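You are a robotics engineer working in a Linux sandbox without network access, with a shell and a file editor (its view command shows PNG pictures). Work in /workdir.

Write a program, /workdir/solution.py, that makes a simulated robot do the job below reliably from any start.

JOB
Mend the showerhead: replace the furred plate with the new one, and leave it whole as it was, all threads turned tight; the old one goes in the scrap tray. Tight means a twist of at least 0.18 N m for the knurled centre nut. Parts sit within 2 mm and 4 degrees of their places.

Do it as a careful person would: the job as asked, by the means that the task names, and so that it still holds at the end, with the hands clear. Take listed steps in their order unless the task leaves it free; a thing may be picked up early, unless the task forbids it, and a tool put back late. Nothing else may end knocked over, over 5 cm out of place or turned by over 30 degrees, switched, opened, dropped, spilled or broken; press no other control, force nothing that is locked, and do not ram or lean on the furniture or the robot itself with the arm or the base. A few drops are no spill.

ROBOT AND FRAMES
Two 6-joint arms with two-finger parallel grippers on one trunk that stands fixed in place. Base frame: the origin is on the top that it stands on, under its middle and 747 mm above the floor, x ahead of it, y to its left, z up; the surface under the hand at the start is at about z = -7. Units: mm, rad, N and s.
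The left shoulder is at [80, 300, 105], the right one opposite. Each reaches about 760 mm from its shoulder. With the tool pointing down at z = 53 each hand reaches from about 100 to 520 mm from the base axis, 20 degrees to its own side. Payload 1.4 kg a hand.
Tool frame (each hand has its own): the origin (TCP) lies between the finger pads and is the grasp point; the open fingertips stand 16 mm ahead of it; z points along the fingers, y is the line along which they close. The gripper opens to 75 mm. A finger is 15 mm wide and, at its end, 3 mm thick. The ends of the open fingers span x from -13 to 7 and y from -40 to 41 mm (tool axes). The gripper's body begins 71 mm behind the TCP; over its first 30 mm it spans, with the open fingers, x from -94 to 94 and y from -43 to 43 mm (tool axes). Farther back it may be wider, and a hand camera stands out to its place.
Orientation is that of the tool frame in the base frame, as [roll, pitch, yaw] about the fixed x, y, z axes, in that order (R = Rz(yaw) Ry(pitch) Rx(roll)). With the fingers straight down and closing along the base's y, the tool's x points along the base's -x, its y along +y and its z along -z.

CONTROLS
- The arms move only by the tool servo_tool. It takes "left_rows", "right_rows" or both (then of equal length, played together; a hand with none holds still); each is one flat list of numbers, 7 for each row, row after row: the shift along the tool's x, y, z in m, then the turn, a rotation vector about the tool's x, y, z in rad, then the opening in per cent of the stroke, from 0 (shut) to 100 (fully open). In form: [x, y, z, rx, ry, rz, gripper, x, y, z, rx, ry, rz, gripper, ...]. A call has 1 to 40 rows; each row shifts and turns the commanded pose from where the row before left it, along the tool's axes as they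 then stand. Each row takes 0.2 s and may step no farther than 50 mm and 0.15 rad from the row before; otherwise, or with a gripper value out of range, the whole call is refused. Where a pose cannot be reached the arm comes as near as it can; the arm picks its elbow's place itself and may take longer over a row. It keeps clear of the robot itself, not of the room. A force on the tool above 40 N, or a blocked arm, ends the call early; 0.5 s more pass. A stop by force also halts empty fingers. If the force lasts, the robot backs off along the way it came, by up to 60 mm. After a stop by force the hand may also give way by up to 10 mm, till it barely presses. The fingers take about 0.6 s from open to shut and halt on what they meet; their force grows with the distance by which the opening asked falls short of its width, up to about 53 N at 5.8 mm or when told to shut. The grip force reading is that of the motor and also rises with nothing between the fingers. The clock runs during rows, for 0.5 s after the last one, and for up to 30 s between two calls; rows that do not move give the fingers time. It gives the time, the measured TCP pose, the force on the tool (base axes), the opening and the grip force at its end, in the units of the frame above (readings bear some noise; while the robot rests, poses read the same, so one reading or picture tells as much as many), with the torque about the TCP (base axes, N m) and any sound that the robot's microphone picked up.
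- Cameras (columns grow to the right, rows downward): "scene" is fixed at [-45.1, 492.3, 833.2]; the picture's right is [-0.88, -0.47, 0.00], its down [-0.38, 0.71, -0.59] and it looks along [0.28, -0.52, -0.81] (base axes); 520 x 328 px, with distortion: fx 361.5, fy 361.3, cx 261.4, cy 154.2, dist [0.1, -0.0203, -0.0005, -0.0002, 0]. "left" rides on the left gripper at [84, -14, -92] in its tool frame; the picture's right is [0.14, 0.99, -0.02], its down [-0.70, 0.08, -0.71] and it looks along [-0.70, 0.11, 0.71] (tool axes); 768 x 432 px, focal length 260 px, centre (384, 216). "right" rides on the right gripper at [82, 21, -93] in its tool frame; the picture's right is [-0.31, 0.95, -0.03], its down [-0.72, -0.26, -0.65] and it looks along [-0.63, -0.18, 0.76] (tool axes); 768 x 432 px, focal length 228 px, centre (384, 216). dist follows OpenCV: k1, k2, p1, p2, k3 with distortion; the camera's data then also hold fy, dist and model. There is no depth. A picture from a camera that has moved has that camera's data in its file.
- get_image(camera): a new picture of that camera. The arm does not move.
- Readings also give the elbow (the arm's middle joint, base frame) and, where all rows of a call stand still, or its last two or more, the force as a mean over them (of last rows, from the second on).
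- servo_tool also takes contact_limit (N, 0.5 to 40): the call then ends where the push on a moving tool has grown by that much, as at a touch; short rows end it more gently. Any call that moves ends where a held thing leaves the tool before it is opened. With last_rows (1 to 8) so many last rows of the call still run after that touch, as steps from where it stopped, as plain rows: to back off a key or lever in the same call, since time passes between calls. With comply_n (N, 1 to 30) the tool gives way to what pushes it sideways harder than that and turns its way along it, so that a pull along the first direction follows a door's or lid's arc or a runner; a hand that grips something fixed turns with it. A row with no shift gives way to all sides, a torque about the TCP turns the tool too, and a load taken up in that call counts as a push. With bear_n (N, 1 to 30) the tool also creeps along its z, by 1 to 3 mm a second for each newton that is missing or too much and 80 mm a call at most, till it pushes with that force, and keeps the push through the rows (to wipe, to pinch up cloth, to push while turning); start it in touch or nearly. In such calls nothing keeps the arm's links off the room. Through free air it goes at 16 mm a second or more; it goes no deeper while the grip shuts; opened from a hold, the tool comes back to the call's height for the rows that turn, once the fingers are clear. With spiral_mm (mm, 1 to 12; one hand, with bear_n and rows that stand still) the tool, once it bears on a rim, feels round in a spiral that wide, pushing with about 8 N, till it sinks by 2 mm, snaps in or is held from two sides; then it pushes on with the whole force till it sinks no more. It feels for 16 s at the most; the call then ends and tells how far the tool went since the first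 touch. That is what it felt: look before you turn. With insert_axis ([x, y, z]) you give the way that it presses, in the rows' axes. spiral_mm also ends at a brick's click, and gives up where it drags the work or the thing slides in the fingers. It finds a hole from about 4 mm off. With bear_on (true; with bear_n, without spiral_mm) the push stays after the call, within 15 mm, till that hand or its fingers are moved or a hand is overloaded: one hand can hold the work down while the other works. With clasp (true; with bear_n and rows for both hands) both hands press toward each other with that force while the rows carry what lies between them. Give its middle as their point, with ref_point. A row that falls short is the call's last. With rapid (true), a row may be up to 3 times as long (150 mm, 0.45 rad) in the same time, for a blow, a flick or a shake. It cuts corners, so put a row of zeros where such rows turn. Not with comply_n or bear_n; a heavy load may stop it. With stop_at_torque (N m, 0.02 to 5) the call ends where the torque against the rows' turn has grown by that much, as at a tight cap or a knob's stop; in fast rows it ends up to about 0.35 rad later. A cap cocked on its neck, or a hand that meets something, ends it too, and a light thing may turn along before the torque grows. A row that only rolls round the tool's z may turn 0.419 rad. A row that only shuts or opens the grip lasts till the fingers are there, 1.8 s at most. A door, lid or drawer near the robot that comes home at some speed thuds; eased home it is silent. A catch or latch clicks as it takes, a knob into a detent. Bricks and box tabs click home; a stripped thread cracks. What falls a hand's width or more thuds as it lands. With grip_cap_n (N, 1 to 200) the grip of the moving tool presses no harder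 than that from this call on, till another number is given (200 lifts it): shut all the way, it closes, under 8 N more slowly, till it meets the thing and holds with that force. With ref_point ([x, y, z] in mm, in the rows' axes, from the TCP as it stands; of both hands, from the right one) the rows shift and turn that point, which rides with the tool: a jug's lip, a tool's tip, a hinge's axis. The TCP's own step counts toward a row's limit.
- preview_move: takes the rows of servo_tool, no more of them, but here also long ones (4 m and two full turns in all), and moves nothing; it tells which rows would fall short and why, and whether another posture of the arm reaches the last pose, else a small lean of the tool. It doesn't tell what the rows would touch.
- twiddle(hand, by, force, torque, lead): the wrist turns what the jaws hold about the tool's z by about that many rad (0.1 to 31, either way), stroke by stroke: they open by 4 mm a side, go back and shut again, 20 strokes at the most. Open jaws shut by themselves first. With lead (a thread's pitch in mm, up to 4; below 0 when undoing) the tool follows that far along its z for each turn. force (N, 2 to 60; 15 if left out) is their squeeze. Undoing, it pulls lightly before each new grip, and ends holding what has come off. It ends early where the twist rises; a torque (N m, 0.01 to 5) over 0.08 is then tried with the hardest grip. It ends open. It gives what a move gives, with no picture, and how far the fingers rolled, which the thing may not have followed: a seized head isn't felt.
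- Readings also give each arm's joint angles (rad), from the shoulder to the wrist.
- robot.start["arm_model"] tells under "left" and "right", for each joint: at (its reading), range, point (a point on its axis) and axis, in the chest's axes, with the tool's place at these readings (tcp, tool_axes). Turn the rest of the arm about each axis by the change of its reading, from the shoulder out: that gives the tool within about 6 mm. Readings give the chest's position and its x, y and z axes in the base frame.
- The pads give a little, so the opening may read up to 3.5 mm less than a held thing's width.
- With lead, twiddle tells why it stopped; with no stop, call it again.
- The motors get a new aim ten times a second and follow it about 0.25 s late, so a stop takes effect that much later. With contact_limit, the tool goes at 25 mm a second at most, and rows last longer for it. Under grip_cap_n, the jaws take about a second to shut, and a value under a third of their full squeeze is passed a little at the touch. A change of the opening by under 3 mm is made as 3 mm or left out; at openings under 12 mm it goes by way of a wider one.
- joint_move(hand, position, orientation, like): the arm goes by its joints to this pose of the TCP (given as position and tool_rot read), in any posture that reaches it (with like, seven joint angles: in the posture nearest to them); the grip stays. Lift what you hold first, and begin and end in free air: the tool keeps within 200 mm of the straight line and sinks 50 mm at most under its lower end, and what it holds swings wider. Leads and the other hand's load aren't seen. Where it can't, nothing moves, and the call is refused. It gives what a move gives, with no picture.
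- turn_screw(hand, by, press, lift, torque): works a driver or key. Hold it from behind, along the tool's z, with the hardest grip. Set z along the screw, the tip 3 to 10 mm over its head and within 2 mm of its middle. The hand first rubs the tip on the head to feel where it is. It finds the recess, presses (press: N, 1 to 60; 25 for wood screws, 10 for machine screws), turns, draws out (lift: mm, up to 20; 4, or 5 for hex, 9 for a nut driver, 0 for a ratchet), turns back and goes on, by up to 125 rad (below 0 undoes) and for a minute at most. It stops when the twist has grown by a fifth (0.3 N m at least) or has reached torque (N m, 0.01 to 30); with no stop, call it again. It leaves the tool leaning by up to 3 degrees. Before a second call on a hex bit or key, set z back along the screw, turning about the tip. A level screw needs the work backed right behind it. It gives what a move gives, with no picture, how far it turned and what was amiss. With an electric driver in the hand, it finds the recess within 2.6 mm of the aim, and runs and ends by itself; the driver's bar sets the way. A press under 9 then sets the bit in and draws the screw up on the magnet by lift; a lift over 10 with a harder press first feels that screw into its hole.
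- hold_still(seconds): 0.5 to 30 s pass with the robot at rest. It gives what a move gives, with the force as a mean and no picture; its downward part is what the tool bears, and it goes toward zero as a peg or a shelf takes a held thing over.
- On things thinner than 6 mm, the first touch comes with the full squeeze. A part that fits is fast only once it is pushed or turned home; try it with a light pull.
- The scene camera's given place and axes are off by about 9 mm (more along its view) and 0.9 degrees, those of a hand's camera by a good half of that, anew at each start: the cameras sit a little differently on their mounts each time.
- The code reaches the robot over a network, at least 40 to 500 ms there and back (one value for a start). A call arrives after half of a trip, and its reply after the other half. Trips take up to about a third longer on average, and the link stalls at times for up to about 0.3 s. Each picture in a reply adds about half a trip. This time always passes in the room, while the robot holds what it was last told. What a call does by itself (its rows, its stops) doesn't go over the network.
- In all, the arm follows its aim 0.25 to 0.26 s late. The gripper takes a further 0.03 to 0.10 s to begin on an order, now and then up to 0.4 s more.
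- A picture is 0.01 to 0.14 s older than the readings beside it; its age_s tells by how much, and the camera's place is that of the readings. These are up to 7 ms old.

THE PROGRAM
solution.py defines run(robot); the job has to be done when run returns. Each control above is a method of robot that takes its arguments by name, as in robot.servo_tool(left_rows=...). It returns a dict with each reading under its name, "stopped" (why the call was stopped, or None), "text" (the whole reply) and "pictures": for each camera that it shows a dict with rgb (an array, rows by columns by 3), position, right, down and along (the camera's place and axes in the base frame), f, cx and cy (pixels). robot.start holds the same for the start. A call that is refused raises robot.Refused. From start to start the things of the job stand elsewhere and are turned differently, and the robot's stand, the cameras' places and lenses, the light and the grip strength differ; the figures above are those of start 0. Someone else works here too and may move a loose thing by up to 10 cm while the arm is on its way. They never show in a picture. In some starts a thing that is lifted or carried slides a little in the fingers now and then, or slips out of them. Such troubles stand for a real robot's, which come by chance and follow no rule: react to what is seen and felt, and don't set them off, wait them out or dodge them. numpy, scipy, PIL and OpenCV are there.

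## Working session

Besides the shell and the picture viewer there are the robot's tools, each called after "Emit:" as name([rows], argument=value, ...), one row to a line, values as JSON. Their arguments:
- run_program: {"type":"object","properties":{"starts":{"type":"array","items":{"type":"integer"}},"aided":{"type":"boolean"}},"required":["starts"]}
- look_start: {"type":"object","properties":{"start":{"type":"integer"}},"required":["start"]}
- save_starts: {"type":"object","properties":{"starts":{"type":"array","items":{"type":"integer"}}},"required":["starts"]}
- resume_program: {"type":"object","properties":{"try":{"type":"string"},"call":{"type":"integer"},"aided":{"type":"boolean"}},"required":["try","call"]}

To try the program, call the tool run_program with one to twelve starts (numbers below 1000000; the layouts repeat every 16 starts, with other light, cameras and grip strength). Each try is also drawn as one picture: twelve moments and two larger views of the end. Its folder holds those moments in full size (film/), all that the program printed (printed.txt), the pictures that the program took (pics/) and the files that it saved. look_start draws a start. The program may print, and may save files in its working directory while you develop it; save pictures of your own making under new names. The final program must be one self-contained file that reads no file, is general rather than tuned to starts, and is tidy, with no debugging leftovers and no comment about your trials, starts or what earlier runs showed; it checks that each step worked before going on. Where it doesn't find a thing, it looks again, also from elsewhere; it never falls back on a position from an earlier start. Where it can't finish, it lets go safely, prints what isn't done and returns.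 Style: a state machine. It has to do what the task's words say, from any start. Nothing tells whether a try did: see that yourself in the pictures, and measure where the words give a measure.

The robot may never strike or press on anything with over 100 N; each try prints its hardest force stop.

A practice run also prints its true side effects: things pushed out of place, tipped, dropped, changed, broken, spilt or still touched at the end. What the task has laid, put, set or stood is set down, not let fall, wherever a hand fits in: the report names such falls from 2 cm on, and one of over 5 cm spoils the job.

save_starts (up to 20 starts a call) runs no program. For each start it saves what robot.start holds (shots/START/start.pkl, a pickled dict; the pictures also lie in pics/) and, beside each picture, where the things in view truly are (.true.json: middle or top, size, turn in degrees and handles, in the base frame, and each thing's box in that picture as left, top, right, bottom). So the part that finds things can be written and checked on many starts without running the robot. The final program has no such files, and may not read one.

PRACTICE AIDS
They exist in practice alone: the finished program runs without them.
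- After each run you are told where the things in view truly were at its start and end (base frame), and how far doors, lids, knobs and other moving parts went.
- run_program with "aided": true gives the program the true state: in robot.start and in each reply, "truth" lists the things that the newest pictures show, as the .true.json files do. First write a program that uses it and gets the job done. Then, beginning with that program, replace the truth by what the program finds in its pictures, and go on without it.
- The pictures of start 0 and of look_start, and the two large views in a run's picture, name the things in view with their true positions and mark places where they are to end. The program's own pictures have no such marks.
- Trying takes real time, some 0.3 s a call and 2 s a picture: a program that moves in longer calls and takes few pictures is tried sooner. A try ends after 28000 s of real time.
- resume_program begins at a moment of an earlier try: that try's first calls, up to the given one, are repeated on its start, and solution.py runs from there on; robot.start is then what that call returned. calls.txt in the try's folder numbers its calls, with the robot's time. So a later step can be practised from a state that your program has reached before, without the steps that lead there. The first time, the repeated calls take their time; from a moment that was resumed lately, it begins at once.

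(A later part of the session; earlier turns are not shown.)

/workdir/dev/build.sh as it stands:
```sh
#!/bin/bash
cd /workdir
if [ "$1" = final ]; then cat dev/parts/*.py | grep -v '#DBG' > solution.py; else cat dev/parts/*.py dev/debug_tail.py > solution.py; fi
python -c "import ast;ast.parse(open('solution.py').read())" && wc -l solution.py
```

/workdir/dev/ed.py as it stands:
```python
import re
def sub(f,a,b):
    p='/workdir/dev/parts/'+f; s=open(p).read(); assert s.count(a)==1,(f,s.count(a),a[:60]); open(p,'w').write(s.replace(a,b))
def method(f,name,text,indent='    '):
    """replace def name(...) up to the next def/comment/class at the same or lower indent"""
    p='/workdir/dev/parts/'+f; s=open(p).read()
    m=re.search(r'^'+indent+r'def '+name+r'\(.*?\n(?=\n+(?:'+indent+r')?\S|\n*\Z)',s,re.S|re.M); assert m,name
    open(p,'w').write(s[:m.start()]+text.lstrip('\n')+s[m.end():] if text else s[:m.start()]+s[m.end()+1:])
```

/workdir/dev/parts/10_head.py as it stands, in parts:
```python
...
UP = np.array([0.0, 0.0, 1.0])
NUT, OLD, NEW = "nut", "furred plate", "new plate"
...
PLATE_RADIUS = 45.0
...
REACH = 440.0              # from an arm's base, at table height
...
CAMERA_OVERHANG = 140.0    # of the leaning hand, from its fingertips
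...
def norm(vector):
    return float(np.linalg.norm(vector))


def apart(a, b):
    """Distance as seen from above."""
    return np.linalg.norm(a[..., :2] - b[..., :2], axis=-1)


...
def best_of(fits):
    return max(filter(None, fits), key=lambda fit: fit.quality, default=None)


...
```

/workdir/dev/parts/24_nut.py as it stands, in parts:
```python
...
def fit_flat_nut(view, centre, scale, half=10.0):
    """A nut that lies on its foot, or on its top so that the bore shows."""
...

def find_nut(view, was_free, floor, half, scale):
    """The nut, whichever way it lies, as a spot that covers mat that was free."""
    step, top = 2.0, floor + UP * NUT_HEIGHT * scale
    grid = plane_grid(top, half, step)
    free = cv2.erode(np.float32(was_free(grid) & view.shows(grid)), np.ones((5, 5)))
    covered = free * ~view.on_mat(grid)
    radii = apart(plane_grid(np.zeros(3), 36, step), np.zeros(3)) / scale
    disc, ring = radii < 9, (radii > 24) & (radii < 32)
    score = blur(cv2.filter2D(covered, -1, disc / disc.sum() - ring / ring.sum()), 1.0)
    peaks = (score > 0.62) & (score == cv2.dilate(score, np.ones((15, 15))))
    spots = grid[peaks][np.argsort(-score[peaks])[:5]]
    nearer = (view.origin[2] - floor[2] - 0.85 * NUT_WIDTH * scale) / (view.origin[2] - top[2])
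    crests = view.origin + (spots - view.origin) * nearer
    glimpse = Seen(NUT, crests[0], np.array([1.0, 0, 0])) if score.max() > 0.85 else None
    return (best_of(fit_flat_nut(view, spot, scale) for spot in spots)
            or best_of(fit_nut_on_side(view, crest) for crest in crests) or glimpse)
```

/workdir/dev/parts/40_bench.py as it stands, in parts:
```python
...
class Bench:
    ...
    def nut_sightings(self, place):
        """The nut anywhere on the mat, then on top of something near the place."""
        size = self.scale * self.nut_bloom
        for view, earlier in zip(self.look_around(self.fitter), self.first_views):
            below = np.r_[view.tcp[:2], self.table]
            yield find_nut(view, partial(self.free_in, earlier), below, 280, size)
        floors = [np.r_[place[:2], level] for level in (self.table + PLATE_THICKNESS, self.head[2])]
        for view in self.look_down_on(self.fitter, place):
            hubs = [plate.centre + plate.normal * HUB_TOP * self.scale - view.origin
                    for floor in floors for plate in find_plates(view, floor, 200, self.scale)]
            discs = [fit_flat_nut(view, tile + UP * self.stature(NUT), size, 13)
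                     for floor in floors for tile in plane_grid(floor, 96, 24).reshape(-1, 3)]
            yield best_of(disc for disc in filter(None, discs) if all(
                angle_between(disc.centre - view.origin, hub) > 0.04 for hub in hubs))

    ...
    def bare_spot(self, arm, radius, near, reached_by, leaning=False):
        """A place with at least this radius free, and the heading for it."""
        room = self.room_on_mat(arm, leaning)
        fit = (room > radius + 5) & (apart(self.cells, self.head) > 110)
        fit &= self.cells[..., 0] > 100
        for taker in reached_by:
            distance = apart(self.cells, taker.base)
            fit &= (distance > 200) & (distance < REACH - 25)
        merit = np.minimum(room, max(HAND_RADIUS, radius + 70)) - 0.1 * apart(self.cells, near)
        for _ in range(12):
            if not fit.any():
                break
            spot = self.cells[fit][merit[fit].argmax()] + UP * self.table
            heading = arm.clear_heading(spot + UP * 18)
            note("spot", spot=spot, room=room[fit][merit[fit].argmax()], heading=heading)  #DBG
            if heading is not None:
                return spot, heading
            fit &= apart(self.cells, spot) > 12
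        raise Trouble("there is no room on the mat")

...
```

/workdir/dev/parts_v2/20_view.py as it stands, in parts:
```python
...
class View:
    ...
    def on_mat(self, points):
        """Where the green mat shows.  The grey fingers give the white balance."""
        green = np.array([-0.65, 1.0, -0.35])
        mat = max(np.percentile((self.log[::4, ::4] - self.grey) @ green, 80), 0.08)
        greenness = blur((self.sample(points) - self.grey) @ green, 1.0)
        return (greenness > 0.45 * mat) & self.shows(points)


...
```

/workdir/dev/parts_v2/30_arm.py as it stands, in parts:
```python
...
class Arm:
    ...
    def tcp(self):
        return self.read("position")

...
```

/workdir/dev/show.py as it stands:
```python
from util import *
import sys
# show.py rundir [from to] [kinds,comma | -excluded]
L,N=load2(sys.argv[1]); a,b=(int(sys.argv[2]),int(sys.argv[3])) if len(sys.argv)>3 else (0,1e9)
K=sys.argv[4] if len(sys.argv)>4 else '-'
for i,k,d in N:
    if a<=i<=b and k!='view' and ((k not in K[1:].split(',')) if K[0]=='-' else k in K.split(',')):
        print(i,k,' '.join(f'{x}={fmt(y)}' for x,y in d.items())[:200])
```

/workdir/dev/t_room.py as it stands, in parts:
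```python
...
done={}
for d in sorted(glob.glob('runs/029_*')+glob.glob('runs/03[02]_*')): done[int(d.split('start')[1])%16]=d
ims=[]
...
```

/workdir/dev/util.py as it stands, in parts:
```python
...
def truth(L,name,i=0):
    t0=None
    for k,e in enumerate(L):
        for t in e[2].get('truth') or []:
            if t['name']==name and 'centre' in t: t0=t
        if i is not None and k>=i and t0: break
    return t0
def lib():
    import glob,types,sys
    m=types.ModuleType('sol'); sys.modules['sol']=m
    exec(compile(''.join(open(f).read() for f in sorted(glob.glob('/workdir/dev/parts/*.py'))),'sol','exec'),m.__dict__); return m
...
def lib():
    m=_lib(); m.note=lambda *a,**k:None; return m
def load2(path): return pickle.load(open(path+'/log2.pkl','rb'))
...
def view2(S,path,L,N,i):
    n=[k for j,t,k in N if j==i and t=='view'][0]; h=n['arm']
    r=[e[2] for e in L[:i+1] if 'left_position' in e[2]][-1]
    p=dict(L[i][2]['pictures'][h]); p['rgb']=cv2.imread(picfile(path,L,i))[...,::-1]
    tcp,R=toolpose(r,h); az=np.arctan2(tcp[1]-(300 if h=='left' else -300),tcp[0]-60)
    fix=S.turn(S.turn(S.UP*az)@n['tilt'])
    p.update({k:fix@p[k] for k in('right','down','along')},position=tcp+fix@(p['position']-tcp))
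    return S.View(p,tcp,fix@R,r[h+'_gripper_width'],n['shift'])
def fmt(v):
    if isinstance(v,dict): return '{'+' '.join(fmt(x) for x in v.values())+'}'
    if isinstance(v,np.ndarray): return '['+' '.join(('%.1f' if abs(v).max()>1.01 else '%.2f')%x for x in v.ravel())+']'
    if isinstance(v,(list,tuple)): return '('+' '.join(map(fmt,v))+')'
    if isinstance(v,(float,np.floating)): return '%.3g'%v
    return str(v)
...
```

Emit:
run_program(starts=[32000,32001,32002,32003,32004,32005,32006,32007,32008,32009,32011,32012], aided=true)

```text
start 32000: the program crashed; ended at 1337 s after 921 calls; force stops 0; side effects: none; picture: runs/035_start32000/film.png
truly, at the start (base frame, mm): new plate middle [214.0, 308.0, 3.0], turned -82.0 degrees; knurled centre nut middle [253.0, 119.0, 77.0], turned -91.0 degrees; furred plate middle [253.0, 119.0, 58.0], turned -83.0 degrees; scrap tray top [239.0, -238.0, -3.0], turned -117.0 degrees; scrap tray middle [239.0, -238.0, 5.0], turned -117.0 degrees; polishing cloth middle [657.0, -396.0, 3.0], turned -89.0 degrees; leaflet middle [548.0, 10.0, 136.0], turned -92.0 degrees; cream cleaner middle [496.0, 650.0, 95.0], turned -58.0 degrees; cream cleaner flip lid middle [496.0, 650.0, 202.0], turned to -0.0 degrees (shut 0.0, open 150.0)
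truly, at the end (base frame, mm): new plate middle [253.0, 119.0, 58.0], turned -81.0 degrees; knurled centre nut middle [253.0, 119.0, 76.0], turned -8.0 degrees; furred plate middle [234.0, -241.0, 7.0], turned 131.0 degrees; scrap tray top [239.0, -238.0, -3.0], turned -117.0 degrees; scrap tray middle [239.0, -238.0, 5.0], turned -117.0 degrees; cream cleaner flip lid middle [496.0, 650.0, 202.0], turned to -0.0 degrees (shut 0.0, open 150.0); cream cleaner middle [496.0, 650.0, 95.0], turned -58.0 degrees
truly, parts that move: cream cleaner flip lid turns from 0 (shut) to 150 (open) degrees: -0 at the start, -0 to -0 on the way, -0 at the end
The showerhead is mended.
Traceback (most recent call last):
  File "solution.py", line 1574, in run
    pickle.dump((LOG, NOTES), open('log2.pkl', 'wb')); pickle.dump(SNAPS, open('snaps.pkl', 'wb'))
                                                       ~~~~~~~~~~~^^^^^^^^^^^^^^^^^^^^^^^^^^^^^^^^
AttributeError: Can't get local object 'experiment.<locals>.once.<locals>.f'

start 32001: the program crashed; ended at 1596 s after 892 calls; force stops 0; side effects: none; picture: runs/035_start32001/film.png
truly, at the start (base frame, mm): new plate middle [252.0, 413.0, 8.0], turned 167.0 degrees; knurled centre nut middle [290.0, 218.0, 83.0], turned -159.0 degrees; furred plate middle [290.0, 218.0, 64.0], turned -76.0 degrees; scrap tray top [393.0, -83.0, 2.0], turned -96.0 degrees; scrap tray middle [393.0, -83.0, 11.0], turned -96.0 degrees; cream cleaner middle [496.0, 795.0, 96.0], turned -105.0 degrees; polishing cloth middle [759.0, -240.0, 8.0], turned -82.0 degrees
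truly, at the end (base frame, mm): new plate middle [291.0, 218.0, 64.0], turned -163.0 degrees; knurled centre nut middle [290.0, 218.0, 82.0], turned 38.0 degrees; furred plate middle [389.0, -84.0, 12.0], turned 116.0 degrees; scrap tray top [393.0, -83.0, 2.0], turned -96.0 degrees; scrap tray middle [393.0, -83.0, 11.0], turned -96.0 degrees
Trouble while taking the nut: the nut is not where it was.
Trouble while taking the nut: the nut does not lie as it was last seen.
Trouble while taking the nut: the nut does not lie as it was last seen.
Trouble while taking the nut: the nut does not lie as it was last seen.
The showerhead is mended.
Traceback (most recent call last):
  File "solution.py", line 1574, in run
    pickle.dump((LOG, NOTES), open('log2.pkl', 'wb')); pickle.dump(SNAPS, open('snaps.pkl', 'wb'))
                                                       ~~~~~~~~~~~^^^^^^^^^^^^^^^^^^^^^^^^^^^^^^^^
AttributeError: Can't get local object 'experiment.<locals>.once.<locals>.f'

start 32002: the program crashed; ended at 1316 s after 911 calls; force stops 0; side effects: none; picture: runs/035_start32002/film.png
truly, at the start (base frame, mm): new plate middle [307.0, 363.0, 2.0], turned -75.0 degrees; knurled centre nut middle [260.0, 147.0, 72.0], turned 144.0 degrees; furred plate middle [260.0, 147.0, 55.0], turned -89.0 degrees; scrap tray top [259.0, -210.0, -3.0], turned -70.0 degrees; scrap tray middle [259.0, -210.0, 5.0], turned -70.0 degrees; polishing cloth middle [606.0, -404.0, 3.0], turned -95.0 degrees; leaflet middle [497.0, -10.0, 118.0], turned -103.0 degrees; cream cleaner middle [633.0, 585.0, 88.0], turned -86.0 degrees
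truly, at the end (base frame, mm): new plate middle [260.0, 148.0, 55.0], turned -46.0 degrees; knurled centre nut middle [260.0, 147.0, 72.0], turned 146.0 degrees; furred plate middle [257.0, -212.0, 6.0], turned 93.0 degrees; scrap tray middle [259.0, -210.0, 5.0], turned -70.0 degrees; polishing cloth middle [606.0, -404.0, 3.0], turned -95.0 degrees
truly, parts that move: cream cleaner flip lid turns from 0 (shut) to 150 (open) degrees: -0 at the start, -0 to -0 on the way, -0 at the end
Trouble while taking the nut: the nut does not lie as it was last seen.
Trouble while taking the nut: the nut does not lie as it was last seen.
The showerhead is mended.
Traceback (most recent call last):
  File "solution.py", line 1574, in run
    pickle.dump((LOG, NOTES), open('log2.pkl', 'wb')); pickle.dump(SNAPS, open('snaps.pkl', 'wb'))
                                                       ~~~~~~~~~~~^^^^^^^^^^^^^^^^^^^^^^^^^^^^^^^^
AttributeError: Can't get local object 'experiment.<locals>.once.<locals>.f'

start 32003: the program crashed; ended at 1586 s after 886 calls; force stops 0; side effects: none; picture: runs/035_start32003/film.png
truly, at the start (base frame, mm): new plate middle [294.0, 317.0, 3.0], turned -78.0 degrees; knurled centre nut middle [272.0, 139.0, 78.0], turned 16.0 degrees; furred plate middle [272.0, 139.0, 59.0], turned -96.0 degrees; scrap tray top [287.0, -231.0, -3.0], turned -89.0 degrees; leaflet middle [512.0, 188.0, 126.0], turned -91.0 degrees; scrap tray middle [287.0, -231.0, 6.0], turned -89.0 degrees; polishing cloth middle [554.0, -451.0, 3.0], turned -102.0 degrees; cream cleaner middle [627.0, 580.0, 102.0], turned -34.0 degrees
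truly, at the end (base frame, mm): new plate middle [272.0, 139.0, 59.0], turned -37.0 degrees; knurled centre nut middle [272.0, 139.0, 76.0], turned -54.0 degrees; furred plate middle [285.0, -239.0, 7.0], turned 84.0 degrees; scrap tray top [287.0, -231.0, -3.0], turned -89.0 degrees; scrap tray middle [287.0, -231.0, 6.0], turned -89.0 degrees; polishing cloth middle [554.0, -451.0, 3.0], turned -102.0 degrees; leaflet middle [512.0, 188.0, 126.0], turned -91.0 degrees; cream cleaner flip lid middle [626.0, 580.0, 216.0], turned to -0.0 degrees (shut 0.0, open 150.0); cream cleaner middle [627.0, 580.0, 102.0], turned -34.0 degrees
truly, parts that move: cream cleaner flip lid turns from 0 (shut) to 150 (open) degrees: -0 at the start, -0 to -0 on the way, -0 at the end
Trouble while taking the nut: the nut is not where it was.
Trouble while taking the nut: the nut does not lie as it was last seen.
The showerhead is mended.
Traceback (most recent call last):
  File "solution.py", line 1574, in run
    pickle.dump((LOG, NOTES), open('log2.pkl', 'wb')); pickle.dump(SNAPS, open('snaps.pkl', 'wb'))
                                                       ~~~~~~~~~~~^^^^^^^^^^^^^^^^^^^^^^^^^^^^^^^^
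AttributeError: Can't get local object 'experiment.<locals>.once.<locals>.f'

start 32004: the program crashed; ended at 1255 s after 777 calls; force stops 0; side effects: none; picture: runs/035_start32004/film.png
truly, at the start (base frame, mm): new plate middle [208.0, 326.0, 2.0], turned -18.0 degrees; knurled centre nut middle [398.0, 218.0, 78.0], turned -105.0 degrees; furred plate middle [398.0, 218.0, 59.0], turned -105.0 degrees; scrap tray top [232.0, -110.0, -4.0], turned -114.0 degrees; polishing cloth middle [585.0, -412.0, 2.0], turned -111.0 degrees; scrap tray middle [232.0, -110.0, 5.0], turned -114.0 degrees; leaflet middle [624.0, 19.0, 128.0], turned -99.0 degrees
truly, at the end (base frame, mm): new plate middle [397.0, 218.0, 59.0], turned 108.0 degrees; knurled centre nut middle [398.0, 218.0, 78.0], turned 25.0 degrees; furred plate middle [229.0, -110.0, 6.0], turned 49.0 degrees; scrap tray top [232.0, -110.0, -4.0], turned -114.0 degrees; scrap tray middle [232.0, -110.0, 5.0], turned -114.0 degrees; polishing cloth middle [585.0, -412.0, 2.0], turned -111.0 degrees
Trouble while taking the nut: the nut does not lie as it was last seen.
Trouble while taking the nut: the nut does not lie as it was last seen.
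The showerhead is mended.
Traceback (most recent call last):
  File "solution.py", line 1574, in run
    pickle.dump((LOG, NOTES), open('log2.pkl', 'wb')); pickle.dump(SNAPS, open('snaps.pkl', 'wb'))
                                                       ~~~~~~~~~~~^^^^^^^^^^^^^^^^^^^^^^^^^^^^^^^^
AttributeError: Can't get local object 'experiment.<locals>.once.<locals>.f'

start 32005: the program crashed; ended at 1715 s after 979 calls; force stops 0; side effects: none; picture: runs/035_start32005/film.png
truly, at the start (base frame, mm): new plate middle [277.0, 281.0, 9.0], turned 68.0 degrees; knurled centre nut middle [351.0, 75.0, 81.0], turned -153.0 degrees; furred plate middle [351.0, 75.0, 62.0], turned -82.0 degrees; scrap tray top [345.0, -284.0, 4.0], turned -105.0 degrees; scrap tray middle [345.0, -284.0, 13.0], turned -105.0 degrees; leaflet middle [558.0, 146.0, 124.0], turned -85.0 degrees; polishing cloth middle [761.0, -432.0, 10.0], turned -88.0 degrees; cream cleaner middle [662.0, 641.0, 98.0], turned -86.0 degrees; cream cleaner flip lid middle [662.0, 641.0, 202.0], turned to -0.0 degrees (shut 0.0, open 150.0)
truly, at the end (base frame, mm): new plate middle [351.0, 75.0, 62.0], turned 114.0 degrees; knurled centre nut middle [351.0, 75.0, 79.0], turned 152.0 degrees; furred plate middle [344.0, -286.0, 13.0], turned 106.0 degrees; scrap tray top [345.0, -284.0, 4.0], turned -105.0 degrees; scrap tray middle [345.0, -284.0, 13.0], turned -105.0 degrees; leaflet middle [558.0, 146.0, 124.0], turned -85.0 degrees
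truly, parts that move: cream cleaner flip lid turns from 0 (shut) to 150 (open) degrees: -0 at the start, -0 to -0 on the way, -0 at the end
Trouble while taking the nut: the nut does not lie as it was last seen.
Trouble while taking the nut: the nut does not lie as it was last seen.
Trouble while taking the nut: the nut does not lie as it was last seen.
Trouble while taking the nut: the nut does not lie as it was last seen.
The showerhead is mended.
Traceback (most recent call last):
  File "solution.py", line 1574, in run
    pickle.dump((LOG, NOTES), open('log2.pkl', 'wb')); pickle.dump(SNAPS, open('snaps.pkl', 'wb'))
                                                       ~~~~~~~~~~~^^^^^^^^^^^^^^^^^^^^^^^^^^^^^^^^
AttributeError: Can't get local object 'experiment.<locals>.once.<locals>.f'

start 32006: the program crashed; ended at 1545 s after 938 calls; force stops 0; side effects: none; picture: runs/035_start32006/film.png
truly, at the start (base frame, mm): new plate middle [299.0, 199.0, 2.0], turned 103.0 degrees; knurled centre nut middle [238.0, 51.0, 83.0], turned -53.0 degrees; furred plate middle [238.0, 51.0, 61.0], turned -87.0 degrees; scrap tray top [226.0, -292.0, -5.0], turned -98.0 degrees; leaflet middle [505.0, -125.0, 122.0], turned -90.0 degrees; scrap tray middle [226.0, -292.0, 3.0], turned -98.0 degrees; polishing cloth middle [606.0, -496.0, 1.0], turned -93.0 degrees; cream cleaner middle [549.0, 577.0, 87.0], turned -102.0 degrees; cream cleaner flip lid middle [548.0, 577.0, 189.0], turned to -0.0 degrees (shut 0.0, open 150.0)
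truly, at the end (base frame, mm): new plate middle [238.0, 51.0, 61.0], turned 151.0 degrees; knurled centre nut middle [238.0, 51.0, 80.0], turned 58.0 degrees; furred plate middle [225.0, -291.0, 5.0], turned 57.0 degrees; scrap tray top [226.0, -292.0, -5.0], turned -98.0 degrees; scrap tray middle [226.0, -292.0, 3.0], turned -98.0 degrees; cream cleaner flip lid middle [552.0, 574.0, 189.0], turned to -0.0 degrees (shut 0.0, open 150.0); cream cleaner middle [552.0, 575.0, 87.0], turned -87.0 degrees; leaflet middle [505.0, -125.0, 122.0], turned -90.0 degrees; polishing cloth middle [606.0, -496.0, 1.0], turned -93.0 degrees
truly, parts that move: cream cleaner flip lid turns from 0 (shut) to 150 (open) degrees: -0 at the start, -0 to -0 on the way, -0 at the end
Trouble while taking the nut: the nut does not lie as it was last seen.
The showerhead is mended.
Traceback (most recent call last):
  File "solution.py", line 1574, in run
    pickle.dump((LOG, NOTES), open('log2.pkl', 'wb')); pickle.dump(SNAPS, open('snaps.pkl', 'wb'))
                                                       ~~~~~~~~~~~^^^^^^^^^^^^^^^^^^^^^^^^^^^^^^^^
AttributeError: Can't get local object 'experiment.<locals>.once.<locals>.f'

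start 32007: the program crashed; ended at 1672 s after 1101 calls; force stops 0; side effects: none; picture: runs/035_start32007/film.png
truly, at the start (base frame, mm): new plate middle [455.0, 245.0, 2.0], turned 50.0 degrees; knurled centre nut middle [375.0, 77.0, 79.0], turned 105.0 degrees; furred plate middle [375.0, 77.0, 60.0], turned -101.0 degrees; scrap tray top [264.0, -308.0, -5.0], turned -122.0 degrees; scrap tray middle [264.0, -308.0, 3.0], turned -122.0 degrees; leaflet middle [652.0, -137.0, 131.0], turned -104.0 degrees; polishing cloth middle [604.0, -539.0, 1.0], turned -107.0 degrees; cream cleaner middle [767.0, 459.0, 94.0], turned -106.0 degrees; cream cleaner flip lid middle [767.0, 459.0, 201.0], turned to -0.0 degrees (shut 0.0, open 150.0)
truly, at the end (base frame, mm): new plate middle [374.0, 78.0, 60.0], turned 107.0 degrees; knurled centre nut middle [375.0, 77.0, 79.0], turned -21.0 degrees; furred plate middle [261.0, -310.0, 5.0], turned 72.0 degrees; scrap tray top [264.0, -308.0, -5.0], turned -122.0 degrees; scrap tray middle [264.0, -308.0, 3.0], turned -122.0 degrees; polishing cloth middle [604.0, -539.0, 1.0], turned -107.0 degrees
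truly, parts that move: cream cleaner flip lid turns from 0 (shut) to 150 (open) degrees: -0 at the start, -0 to -0 on the way, -0 at the end
Trouble while taking the nut: the nut is not where it was.
Trouble while taking the nut: the nut slipped out of the fingers.
Trouble while taking the nut: the nut slipped out of the fingers.
Trouble while taking the nut: the nut is not where it was.
Trouble while taking the nut: the nut does not lie as it was last seen.
Trouble while laying the furred plate in the tray: the furred plate slipped out of the fingers.
Trouble while laying the furred plate in the tray: the furred plate slipped out of the fingers.
Trouble while taking the nut: the left arm was stopped in row 1 (left hand): the held thing left the tool; the commanded pose is now the measured one.
The showerhead is mended.
Traceback (most recent call last):
  File "solution.py", line 1574, in run
    pickle.dump((LOG, NOTES), open('log2.pkl', 'wb')); pickle.dump(SNAPS, open('snaps.pkl', 'wb'))
                                                       ~~~~~~~~~~~^^^^^^^^^^^^^^^^^^^^^^^^^^^^^^^^
AttributeError: Can't get local object 'experiment.<locals>.once.<locals>.f'

start 32008: the program crashed; ended at 1404 s after 935 calls; force stops 0; side effects: none; picture: runs/035_start32008/film.png
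truly, at the start (base frame, mm): new plate middle [305.0, 233.0, 1.0], turned -109.0 degrees; knurled centre nut middle [332.0, 44.0, 71.0], turned 135.0 degrees; furred plate middle [332.0, 44.0, 53.0], turned -80.0 degrees; scrap tray top [370.0, -342.0, -4.0], turned -49.0 degrees; scrap tray middle [370.0, -342.0, 4.0], turned -49.0 degrees; cream cleaner middle [547.0, 596.0, 92.0], turned -91.0 degrees; leaflet middle [602.0, -21.0, 115.0], turned -66.0 degrees; cream cleaner flip lid middle [547.0, 596.0, 197.0], turned to -0.0 degrees (shut 0.0, open 150.0); polishing cloth middle [760.0, -445.0, 2.0], turned -86.0 degrees
truly, at the end (base frame, mm): new plate middle [331.0, 44.0, 53.0], turned -58.0 degrees; knurled centre nut middle [332.0, 44.0, 70.0], turned 92.0 degrees; furred plate middle [365.0, -344.0, 5.0], turned 98.0 degrees; scrap tray top [370.0, -342.0, -4.0], turned -49.0 degrees; scrap tray middle [370.0, -342.0, 4.0], turned -49.0 degrees; cream cleaner middle [547.0, 596.0, 92.0], turned -91.0 degrees
truly, parts that move: cream cleaner flip lid turns from 0 (shut) to 150 (open) degrees: -0 at the start, -0 to -0 on the way, -0 at the end
Trouble while taking the nut: the nut is not where it was.
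Trouble while taking the nut: the nut is not where it was.
Trouble while taking the nut: the nut is not where it was.
The showerhead is mended.
Traceback (most recent call last):
  File "solution.py", line 1574, in run
    pickle.dump((LOG, NOTES), open('log2.pkl', 'wb')); pickle.dump(SNAPS, open('snaps.pkl', 'wb'))
                                                       ~~~~~~~~~~~^^^^^^^^^^^^^^^^^^^^^^^^^^^^^^^^
AttributeError: Can't get local object 'experiment.<locals>.once.<locals>.f'

start 32009: the program crashed; ended at 1445 s after 922 calls; force stops 0; side effects: none; picture: runs/035_start32009/film.png
truly, at the start (base frame, mm): new plate middle [165.0, -6.0, 2.0], turned 7.0 degrees; knurled centre nut middle [299.0, 79.0, 83.0], turned -107.0 degrees; furred plate middle [299.0, 79.0, 62.0], turned -75.0 degrees; scrap tray top [340.0, -311.0, -4.0], turned -75.0 degrees; scrap tray middle [340.0, -311.0, 4.0], turned -75.0 degrees; leaflet middle [561.0, 42.0, 120.0], turned -69.0 degrees; cream cleaner middle [479.0, 594.0, 89.0], turned -41.0 degrees; polishing cloth middle [771.0, -382.0, 2.0], turned -81.0 degrees
truly, at the end (base frame, mm): new plate middle [299.0, 80.0, 62.0], turned 117.0 degrees; knurled centre nut middle [299.0, 79.0, 82.0], turned 57.0 degrees; furred plate middle [338.0, -315.0, 6.0], turned 103.0 degrees; scrap tray top [340.0, -311.0, -4.0], turned -75.0 degrees; scrap tray middle [340.0, -311.0, 4.0], turned -75.0 degrees
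truly, parts that move: cream cleaner flip lid turns from 0 (shut) to 150 (open) degrees: -0 at the start, -0 to -0 on the way, -0 at the end
The showerhead is mended.
Traceback (most recent call last):
  File "solution.py", line 1574, in run
    pickle.dump((LOG, NOTES), open('log2.pkl', 'wb')); pickle.dump(SNAPS, open('snaps.pkl', 'wb'))
                                                       ~~~~~~~~~~~^^^^^^^^^^^^^^^^^^^^^^^^^^^^^^^^
AttributeError: Can't get local object 'experiment.<locals>.once.<locals>.f'

start 32011: the program crashed; ended at 1388 s after 886 calls; force stops 0; side effects: none; picture: runs/035_start32011/film.png
truly, at the start (base frame, mm): new plate middle [250.0, 211.0, 2.0], turned -3.0 degrees; knurled centre nut middle [371.0, 72.0, 73.0], turned 90.0 degrees; furred plate middle [371.0, 72.0, 55.0], turned -100.0 degrees; scrap tray top [264.0, -253.0, -3.0], turned -126.0 degrees; scrap tray middle [264.0, -253.0, 6.0], turned -126.0 degrees; leaflet middle [580.0, -28.0, 130.0], turned -104.0 degrees; polishing cloth middle [614.0, -533.0, 3.0], turned -106.0 degrees
truly, at the end (base frame, mm): new plate middle [371.0, 72.0, 55.0], turned 67.0 degrees; knurled centre nut middle [371.0, 72.0, 72.0], turned 174.0 degrees; furred plate middle [264.0, -255.0, 6.0], turned 93.0 degrees; scrap tray top [264.0, -253.0, -3.0], turned -126.0 degrees; scrap tray middle [264.0, -253.0, 6.0], turned -126.0 degrees; polishing cloth middle [614.0, -533.0, 3.0], turned -106.0 degrees
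Trouble while taking the nut: the nut does not lie as it was last seen.
Trouble while taking the nut: the nut slipped out of the fingers.
The showerhead is mended.
Traceback (most recent call last):
  File "solution.py", line 1574, in run
    pickle.dump((LOG, NOTES), open('log2.pkl', 'wb')); pickle.dump(SNAPS, open('snaps.pkl', 'wb'))
                                                       ~~~~~~~~~~~^^^^^^^^^^^^^^^^^^^^^^^^^^^^^^^^
AttributeError: Can't get local object 'experiment.<locals>.once.<locals>.f'

start 32012: the program crashed; ended at 1698 s after 948 calls; force stops 0; side effects: none; picture: runs/035_start32012/film.png
truly, at the start (base frame, mm): new plate middle [235.0, -196.0, 5.0], turned -87.0 degrees; knurled centre nut middle [347.0, 77.0, 84.0], turned -122.0 degrees; furred plate middle [347.0, 77.0, 64.0], turned -102.0 degrees; scrap tray top [391.0, 362.0, -2.0], turned -109.0 degrees; scrap tray middle [391.0, 362.0, 8.0], turned -109.0 degrees; leaflet middle [564.0, -152.0, 124.0], turned -83.0 degrees; polishing cloth middle [559.0, -547.0, 4.0], turned -108.0 degrees; cream cleaner middle [795.0, 434.0, 99.0], turned -86.0 degrees
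truly, at the end (base frame, mm): new plate middle [348.0, 78.0, 64.0], turned 68.0 degrees; knurled centre nut middle [347.0, 77.0, 83.0], turned -30.0 degrees; furred plate middle [388.0, 364.0, 9.0], turned -134.0 degrees; scrap tray top [391.0, 362.0, -2.0], turned -109.0 degrees; scrap tray middle [391.0, 362.0, 8.0], turned -109.0 degrees; polishing cloth middle [559.0, -547.0, 4.0], turned -108.0 degrees
The showerhead is mended.
Traceback (most recent call last):
  File "solution.py", line 1574, in run
    pickle.dump((LOG, NOTES), open('log2.pkl', 'wb')); pickle.dump(SNAPS, open('snaps.pkl', 'wb'))
                                                       ~~~~~~~~~~~^^^^^^^^^^^^^^^^^^^^^^^^^^^^^^^^
AttributeError: Can't get local object 'experiment.<locals>.once.<locals>.f'
```

```bash
cd /workdir && dev/build.sh final >/dev/null; python - <<'E'
import sys; sys.path.insert(0,'dev')
from util import *
L,N=load2('runs/035_start32006'); last=None
for i,e in enumerate(L):
    for t in e[2].get('truth') or []:
        if t['name']=='cream cleaner' and 'centre' in t:
            k=(t['centre'],t['yaw'])
            if k!=last: print(i,'prev seen',li if last else None,k,e[2].get('left_position'),e[2].get('left_tool_rot'))
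            last=k; li=i
print([(j,fmt(k['spot'])) for j,t,k in N if t=='spot'])
import glob
# any bystander that moved in any logged run
for d in sorted(glob.glob('runs/029_*')+glob.glob('runs/03[0245]_*')):
    L,N=load2(d)
    for n in ('cream cleaner','leaflet','polishing cloth','scrap tray'):
        a,b=truth(L,n,0),truth(L,n,None)
        if a and (np.abs(np.subtract(a['centre'],b['centre'])).max()>1 or abs(a['yaw']-b['yaw'])>1): print(d,n,a['centre'],b['centre'],a['yaw'],b['yaw'])
E
python dev/show.py runs/035_start32007 0 1100 trouble,spot,grip | grep -B2 -A1 "trouble" | cut -c1-130 | head -40
```

```text
0 prev seen None ([549.0, 577.0, 87.0], -102.0) [396.0, 295.6, 114.8] [-3.135, -0.019, 3.14]
213 prev seen 212 ([554.0, 579.0, 88.0], -102.0) [448.3, 346.4, 27.6] [-3.114, -0.721, -1.649]
215 prev seen 214 ([555.0, 578.0, 88.0], -102.0) [447.0, 348.6, 19.8] [-3.122, -0.73, -1.646]
216 prev seen 215 ([555.0, 577.0, 88.0], -101.0) [447.0, 348.3, 18.4] [-3.115, -0.733, -1.646]
217 prev seen 216 ([553.0, 577.0, 88.0], -101.0) [446.6, 347.1, 18.0] [-3.11, -0.738, -1.644]
218 prev seen 217 ([552.0, 577.0, 88.0], -101.0) [446.1, 346.3, 17.4] [-3.11, -0.74, -1.642]
221 prev seen 220 ([552.0, 577.0, 88.0], -100.0) [446.5, 346.6, 16.0] [-3.107, -0.732, -1.646]
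224 prev seen 223 ([551.0, 576.0, 88.0], -97.0) [443.6, 349.7, 44.3] [3.138, -0.693, -1.646]
232 prev seen 225 ([550.0, 576.0, 88.0], -97.0) [227.5, 412.2, 168.8] [-3.138, -0.004, -2.555]
259 prev seen 258 ([551.0, 576.0, 88.0], -97.0) [446.5, 348.7, 42.3] [-3.122, -0.702, -1.649]
260 prev seen 259 ([553.0, 576.0, 88.0], -97.0) [447.1, 349.4, 40.2] [-3.114, -0.7, -1.66]
261 prev seen 260 ([552.0, 576.0, 88.0], -96.0) [446.1, 349.1, 36.4] [-3.117, -0.7, -1.655]
262 prev seen 261 ([552.0, 576.0, 88.0], -95.0) [445.0, 348.1, 32.3] [-3.131, -0.707, -1.642]
263 prev seen 262 ([551.0, 576.0, 87.0], -94.0) [443.7, 347.4, 25.4] [-3.131, -0.709, -1.639]
264 prev seen 263 ([551.0, 576.0, 88.0], -94.0) [444.6, 347.6, 22.9] [-3.128, -0.705, -1.642]
265 prev seen 264 ([552.0, 576.0, 88.0], -93.0) [446.4, 348.6, 19.8] [-3.116, -0.7, -1.651]
267 prev seen 266 ([553.0, 576.0, 88.0], -93.0) [446.8, 347.7, 15.6] [-3.123, -0.705, -1.649]
268 prev seen 267 ([552.0, 576.0, 88.0], -93.0) [446.6, 347.4, 15.3] [-3.119, -0.717, -1.644]
271 prev seen 270 ([551.0, 576.0, 87.0], -93.0) [446.3, 347.7, 14.3] [-3.119, -0.719, -1.639]
307 prev seen 274 ([552.0, 575.0, 87.0], -90.0) [442.7, 355.9, 7.2] [-3.129, -0.044, -3.002]
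335 prev seen 334 ([554.0, 575.0, 88.0], -89.0) [447.9, 347.4, 28.6] [-3.129, -0.716, -1.644]
338 prev seen 337 ([552.0, 575.0, 88.0], -89.0) [447.3, 346.8, 24.7] [-3.121, -0.731, -1.641]
339 prev seen 338 ([553.0, 575.0, 88.0], -89.0) [447.1, 346.9, 24.4] [-3.119, -0.733, -1.642]
343 prev seen 342 ([552.0, 575.0, 87.0], -89.0) [446.8, 346.7, 22.9] [-3.121, -0.726, -1.643]
345 prev seen 344 ([553.0, 575.0, 88.0], -89.0) [442.9, 352.7, 11.4] [3.136, -0.665, -1.649]
346 prev seen 345 ([552.0, 575.0, 87.0], -88.0) [441.4, 347.9, 43.7] [3.114, -0.716, -1.63]
389 prev seen 388 ([552.0, 575.0, 88.0], -88.0) [446.7, 348.5, 23.4] [-3.122, -0.7, -1.646]
391 prev seen 390 ([552.0, 575.0, 87.0], -87.0) [445.4, 347.8, 16.0] [-3.13, -0.709, -1.644]
401 prev seen 400 ([552.0, 575.0, 88.0], -87.0) [444.0, 349.4, 34.0] [3.14, -0.674, -1.658]
409 prev seen 402 ([552.0, 575.0, 87.0], -87.0) [224.4, 412.7, 166.9] [-3.133, -0.007, -2.548]
[(177, '[445.0 340.0 -9.4]'), (257, '[445.0 340.0 -9.4]'), (308, '[445.0 340.0 -9.4]'), (382, '[445.0 340.0 -9.4]'), (428, '[255.0 360.0 -9.4]'), (461, '[105.0 105.0 -9.4]'), (580, '[340.0 330.0 -9.4]'), (641, '[340.0 330.0 -9.4]'), (688, '[340.0 330.0 -9.4]'), (745, '[340.0 330.0 -9.4]')]
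runs/035_start32006 cream cleaner [549.0, 577.0, 87.0] [552.0, 575.0, 87.0] -102.0 -87.0
184 spot spot=[265.0 300.0 -9.1] room=152 heading=0
211 grip name=nut width=33.7 force=45
238 trouble text=the nut is not where it was
262 grip name=nut width=34.6 force=22
--
308 grip name=nut width=33.7 force=22
309 spot spot=[265.0 300.0 -9.1] room=152 heading=0
311 trouble text=the nut slipped out of the fingers
334 grip name=nut width=34 force=22
335 spot spot=[265.0 300.0 -9.1] room=152 heading=0
337 trouble text=the nut slipped out of the fingers
364 grip name=nut width=33.7 force=22
365 spot spot=[265.0 300.0 -9.1] room=152 heading=0
392 trouble text=the nut is not where it was
415 trouble text=the nut does not lie as it was last seen
435 grip name=nut width=34.3 force=22
--
564 spot spot=[190.0 10.0 -9.1] room=120 heading=0
591 grip name=furred plate width=27.7 force=22
594 trouble text=the furred plate slipped out of the fingers
616 grip name=furred plate width=27.7 force=22
619 trouble text=the furred plate slipped out of the fingers
637 grip name=furred plate width=27.1 force=22
--
819 grip name=nut width=34.3 force=22
820 spot spot=[275.0 290.0 -9.1] room=152 heading=0
846 trouble text=the left arm was stopped in row 1 (left hand): the held thing left the tool; the commanded pose is now the measur
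862 grip name=nut width=34 force=22
```

```bash
cd /workdir/dev && python - <<'E'
from ed import *
sub('40_bench.py','''            fit &= (distance > 200) & (distance < REACH - 25)''','''            fit &= (distance > 200) & (distance < REACH - (CAMERA_OVERHANG if leaning else 25))''')
E
cd /workdir && python dev/t_room.py && python - <<'E'
import sys,glob,os; sys.path.insert(0,'dev')
from util import *
a=[]
for d in sorted(glob.glob('runs/035_*')):
    L,N=load2(d)
    for n,(j,t,k) in enumerate(N):
        if t=='trouble' and 'not where' in k['text']:
            s=[(jj,kk) for jj,tt,kk in N[:n] if tt=='search' and kk['seen']][-1]
            print(d[14:],j,s[0],fmt(s[1]['seen']),fmt(truth(L,'knurled centre nut',j)['centre']),truth(L,'knurled centre nut',j)['tilt']); a.append(f'{d[5:]}:{j}')
os.system('python dev/pics.py 3 0.6 '+' '.join(a))
E
```

```text
0 [345 385] room149 head280 r297| [190 535] room149 head420 r268|
1 [190 525] room145 head322 r259| [125 560] room114 head379 r268|
2 [345 385] room139 head252 r297| [195 565] room127 head422 r297|
3 [255 415] room148 head274 r226| [175 535] room148 head405 r261|
4 [260 360] room130 head200 r208| [185 545] room134 head392 r275|
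5 [305 350] room149 head280 r250| [185 535] room148 head491 r266|
6 [340 330] room150 head296 r281| [265 440] room127 head389 r248|
7 [275 290] room151 head234 r215| [265 300] room150 head248 r205|
8 [320 330] room150 head286 r261| [185 545] room141 head521 r275|
9 [315 380] room150 head298 r267| [315 380] room150 head298 r267|
10 [330 320] room150 head292 r270| [330 320] room150 head292 r270|
11 [280 280] room150 head228 r220| [340 400] room136 head331 r297|
12 [155 545] room135 head504 r262| [155 545] room135 head504 r262|
13 [330 305] room151 head288 r270| [280 425] room131 head413 r253|
14 [330 325] room150 head292 r271| [245 440] room141 head414 r232|
15 [295 405] room150 head287 r257| [295 405] room150 head287 r257|
32001 275 265 {nut [393.4 379.3 18.2] [-0.00 -0.00 -1.00] 0.803} (399 387 6) 180
32003 376 366 {nut [178.3 534.4 17.0] [0.00 0.00 1.00] 0.603} (161 488 1) 0
32007 238 234 {nut [515.9 238.3 -44.4] [-0.00 -0.00 -1.00] 0.644} (268 297 9) 90
32007 392 388 {nut [261.7 311.8 2.8] [-0.00 -0.00 -1.00] 0.767} (272 232 0) 180
32008 319 315 {nut [329.9 214.5 -41.1] [-0.00 -0.00 -1.00] 0.637} (419 382 8) 90
32008 333 329 {nut [329.8 215.4 -38.8] [-0.00 -0.00 -1.00] 0.665} (419 382 8) 90
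32008 397 393 {nut [329.1 215.9 -37.5] [-0.00 -0.00 -1.00] 0.672} (422 393 0) 0
```

View /workdir/dev/m1.png

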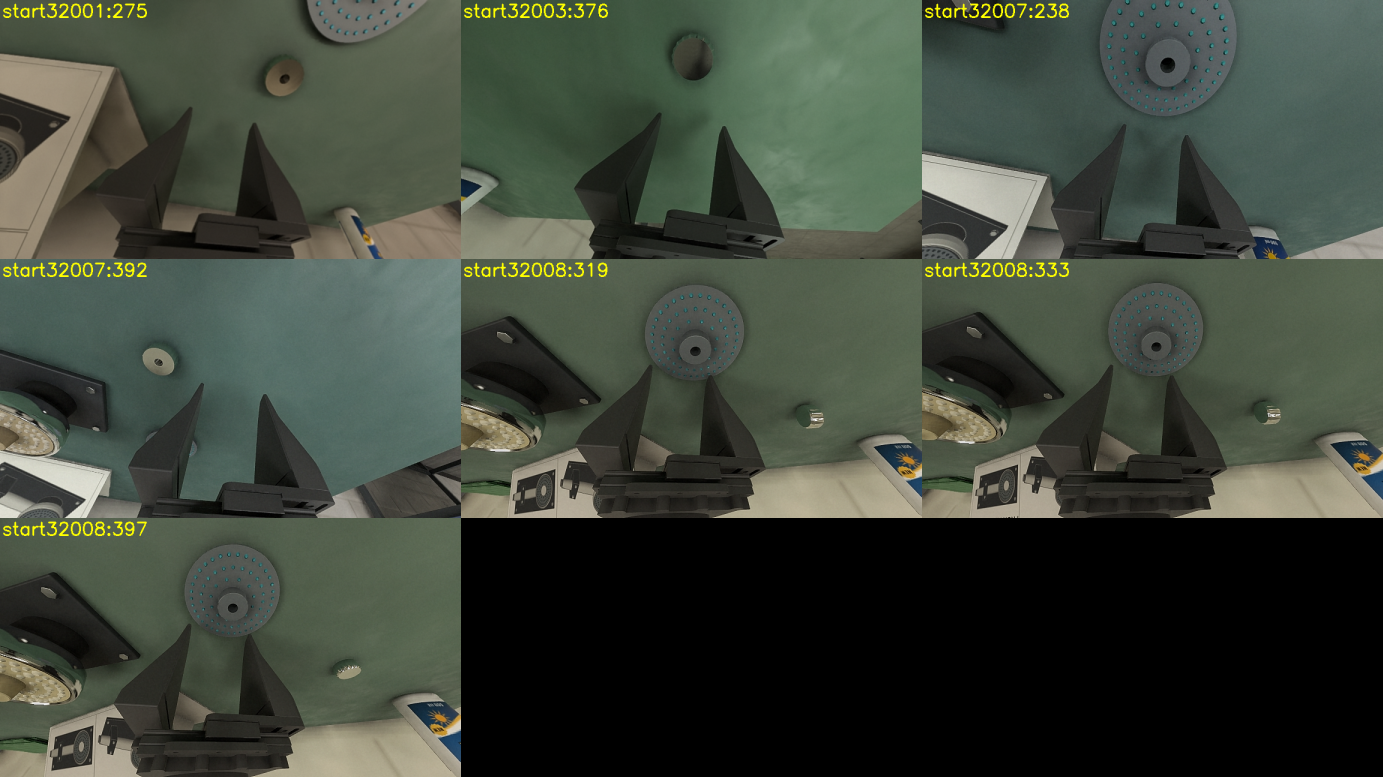

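```bash
cd /workdir/dev && python - <<'E'
from ed import *
sub('24_nut.py','''def find_nut(view, was_free, floor, half, scale):
    """The nut, whichever way it lies, as a spot that covers mat that was free."""''','''def find_nut(view, was_free, hub, floor, half, scale):
    """The nut, whichever way it lies, as a spot other than hub that covers mat that was free."""''')
sub('24_nut.py','''    spots = grid[peaks][np''','''    peaks &= apart(grid, hub) > 0.8 * PLATE_RADIUS
    spots = grid[peaks][np''')
sub('24_nut.py','''if score.max() > 0.85 else None
    return (best_of(fit_flat_nut(view, spot, scale) for spot in spots)
''','''if any(score[peaks] > 0.85) else None
    discs = filter(None, (fit_flat_nut(view, spot, scale) for spot in spots))
    return (best_of(disc for disc in discs if abs(disc.centre[2] - top[2]) < 30)
''')
sub('40_bench.py','''        size = self.scale * self.nut_bloom
        for view, earlier''','''        size, hub = self.scale * self.nut_bloom, self.parts[NEW].centre
        for view, earlier''')
sub('40_bench.py','partial(self.free_in, earlier), below, 280','partial(self.free_in, earlier), hub, below, 280')
sub('40_bench.py','''            hubs = [plate.centre''','''            rays = [plate.centre''')
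sub('40_bench.py','''view.origin, hub) > 0.04 for hub in hubs))''','''view.origin, ray) > 0.04 for ray in rays))''')
E
sed -i 's/            rays = \[plate.centre + plate.normal \* HUB_TOP/            to_hubs = [plate.centre + plate.normal * HUB_TOP/; s/^                    for floor in floors for plate in find_plates/                       for floor in floors for plate in find_plates/; s/> 0.04 for ray in rays))/> 0.04 for ray in to_hubs))/' parts/40_bench.py
cd /workdir && cat > dev/t_search.py <<'E'
from util import *
import glob
S=lib(); UP=S.UP; tot=bad=0; errs=[]
for d in sorted(glob.glob('runs/035_*')):
    L,N=load2(d); u=[j for j,t,k in N if t=='state' and k['state']=='UNSCREW'][0]
    F=[view2(S,d,L,N,j) for j in [j for j,t,k in N if t=='view' and j<=u][-6:]]
    m=[k for j,t,k in N if t=='measure'][-1]; p0=np.array(truth(L,'new plate',0)['centre'])
    near=[k['near'] for j,t,k in N if t=='see' and k['name']=='new plate'][0]; errs.append(S.apart(near,p0))
    fit=[j for j,t,k in N if t=='in'][0]; none=0
    for j,t,k in N:
        if t!='view' or j<=u or k['arm']!='left': continue
        pos=np.array(L[j][2]['pictures']['left']['position']); ref=min(F,key=lambda w:S.norm(w.origin-pos))
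        if S.norm(ref.origin-pos)>35: continue
        v=view2(S,d,L,N,j)
        if v.width>5: continue
        hub=near if j<fit else np.array(truth(L,'furred plate',0)['centre'])
        n=S.find_nut(v,lambda p:ref.on_mat(p)|(S.apart(p,near)<70),hub,np.r_[v.tcp[:2],m['table']],280,m['scale'])
        T=truth(L,'knurled centre nut',j); tot+=n is not None; none+=n is None
        if n and S.apart(n.centre,np.array(T['centre']))>40: bad+=1; print(d[14:],j,fmt(n.centre),fmt(n.normal),'%.2f'%n.quality,T['centre'])
    print(d[14:],'none',none,end='; ')
print(tot,bad,np.round(errs))
E
python dev/t_search.py; grep -n -A18 "def nut_sightings" dev/parts/40_bench.py
```

```text
32000 none 0; 32001 285 [335.6 407.2 17.5] [-0.00 -0.00 -1.00] 0.82 [399.0, 387.0, 6.0]
32001 none 0; 32002 none 0; 32003 none 0; 32004 none 0; 32005 none 0; 32006 none 0; 32007 none 0; 32008 none 0; 32009 none 0; 32011 none 0; 32012 none 0; 103 1 [ 4. 12.  4. 14. 18. 11.  1.  9.  3. 21.  7.  9.]
124:    def nut_sightings(self, place):
125-        """The nut anywhere on the mat, then on top of something near the place."""
126-        size, hub = self.scale * self.nut_bloom, self.parts[NEW].centre
127-        for view, earlier in zip(self.look_around(self.fitter), self.first_views):
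128-            below = np.r_[view.tcp[:2], self.table]
129-            yield find_nut(view, partial(self.free_in, earlier), hub, below, 280, size)
130-        floors = [np.r_[place[:2], level] for level in (self.table + PLATE_THICKNESS, self.head[2])]
131-        for view in self.look_down_on(self.fitter, place):
132-            to_hubs = [plate.centre + plate.normal * HUB_TOP * self.scale - view.origin
133-                       for floor in floors for plate in find_plates(view, floor, 200, self.scale)]
134-            discs = [fit_flat_nut(view, tile + UP * self.stature(NUT), size, 13)
135-                     for floor in floors for tile in plane_grid(floor, 96, 24).reshape(-1, 3)]
136-            yield best_of(disc for disc in filter(None, discs) if all(
137-                angle_between(disc.centre - view.origin, ray) > 0.04 for ray in to_hubs))
138-
139-    def search(self, name):
140-        """Find a part that has gone missing."""
141-        for seen in (self.nut_sightings if name == NUT else self.plate_sightings)(self.lost[name]):
142-            note("search", seen=seen)  #DBG
```

```bash
cd /workdir && dev/build.sh final && python dev/smoke.py && awk 'length>100 {print NR": "$0}' solution.py; grep -n "note(\|DBG\|dbg\|truth\|open(\"\|pickle" solution.py; rm -rf dev/parts_v3; cp -r dev/parts dev/parts_v3
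```

```text
1491 solution.py
undefined set()
replayed 61
```

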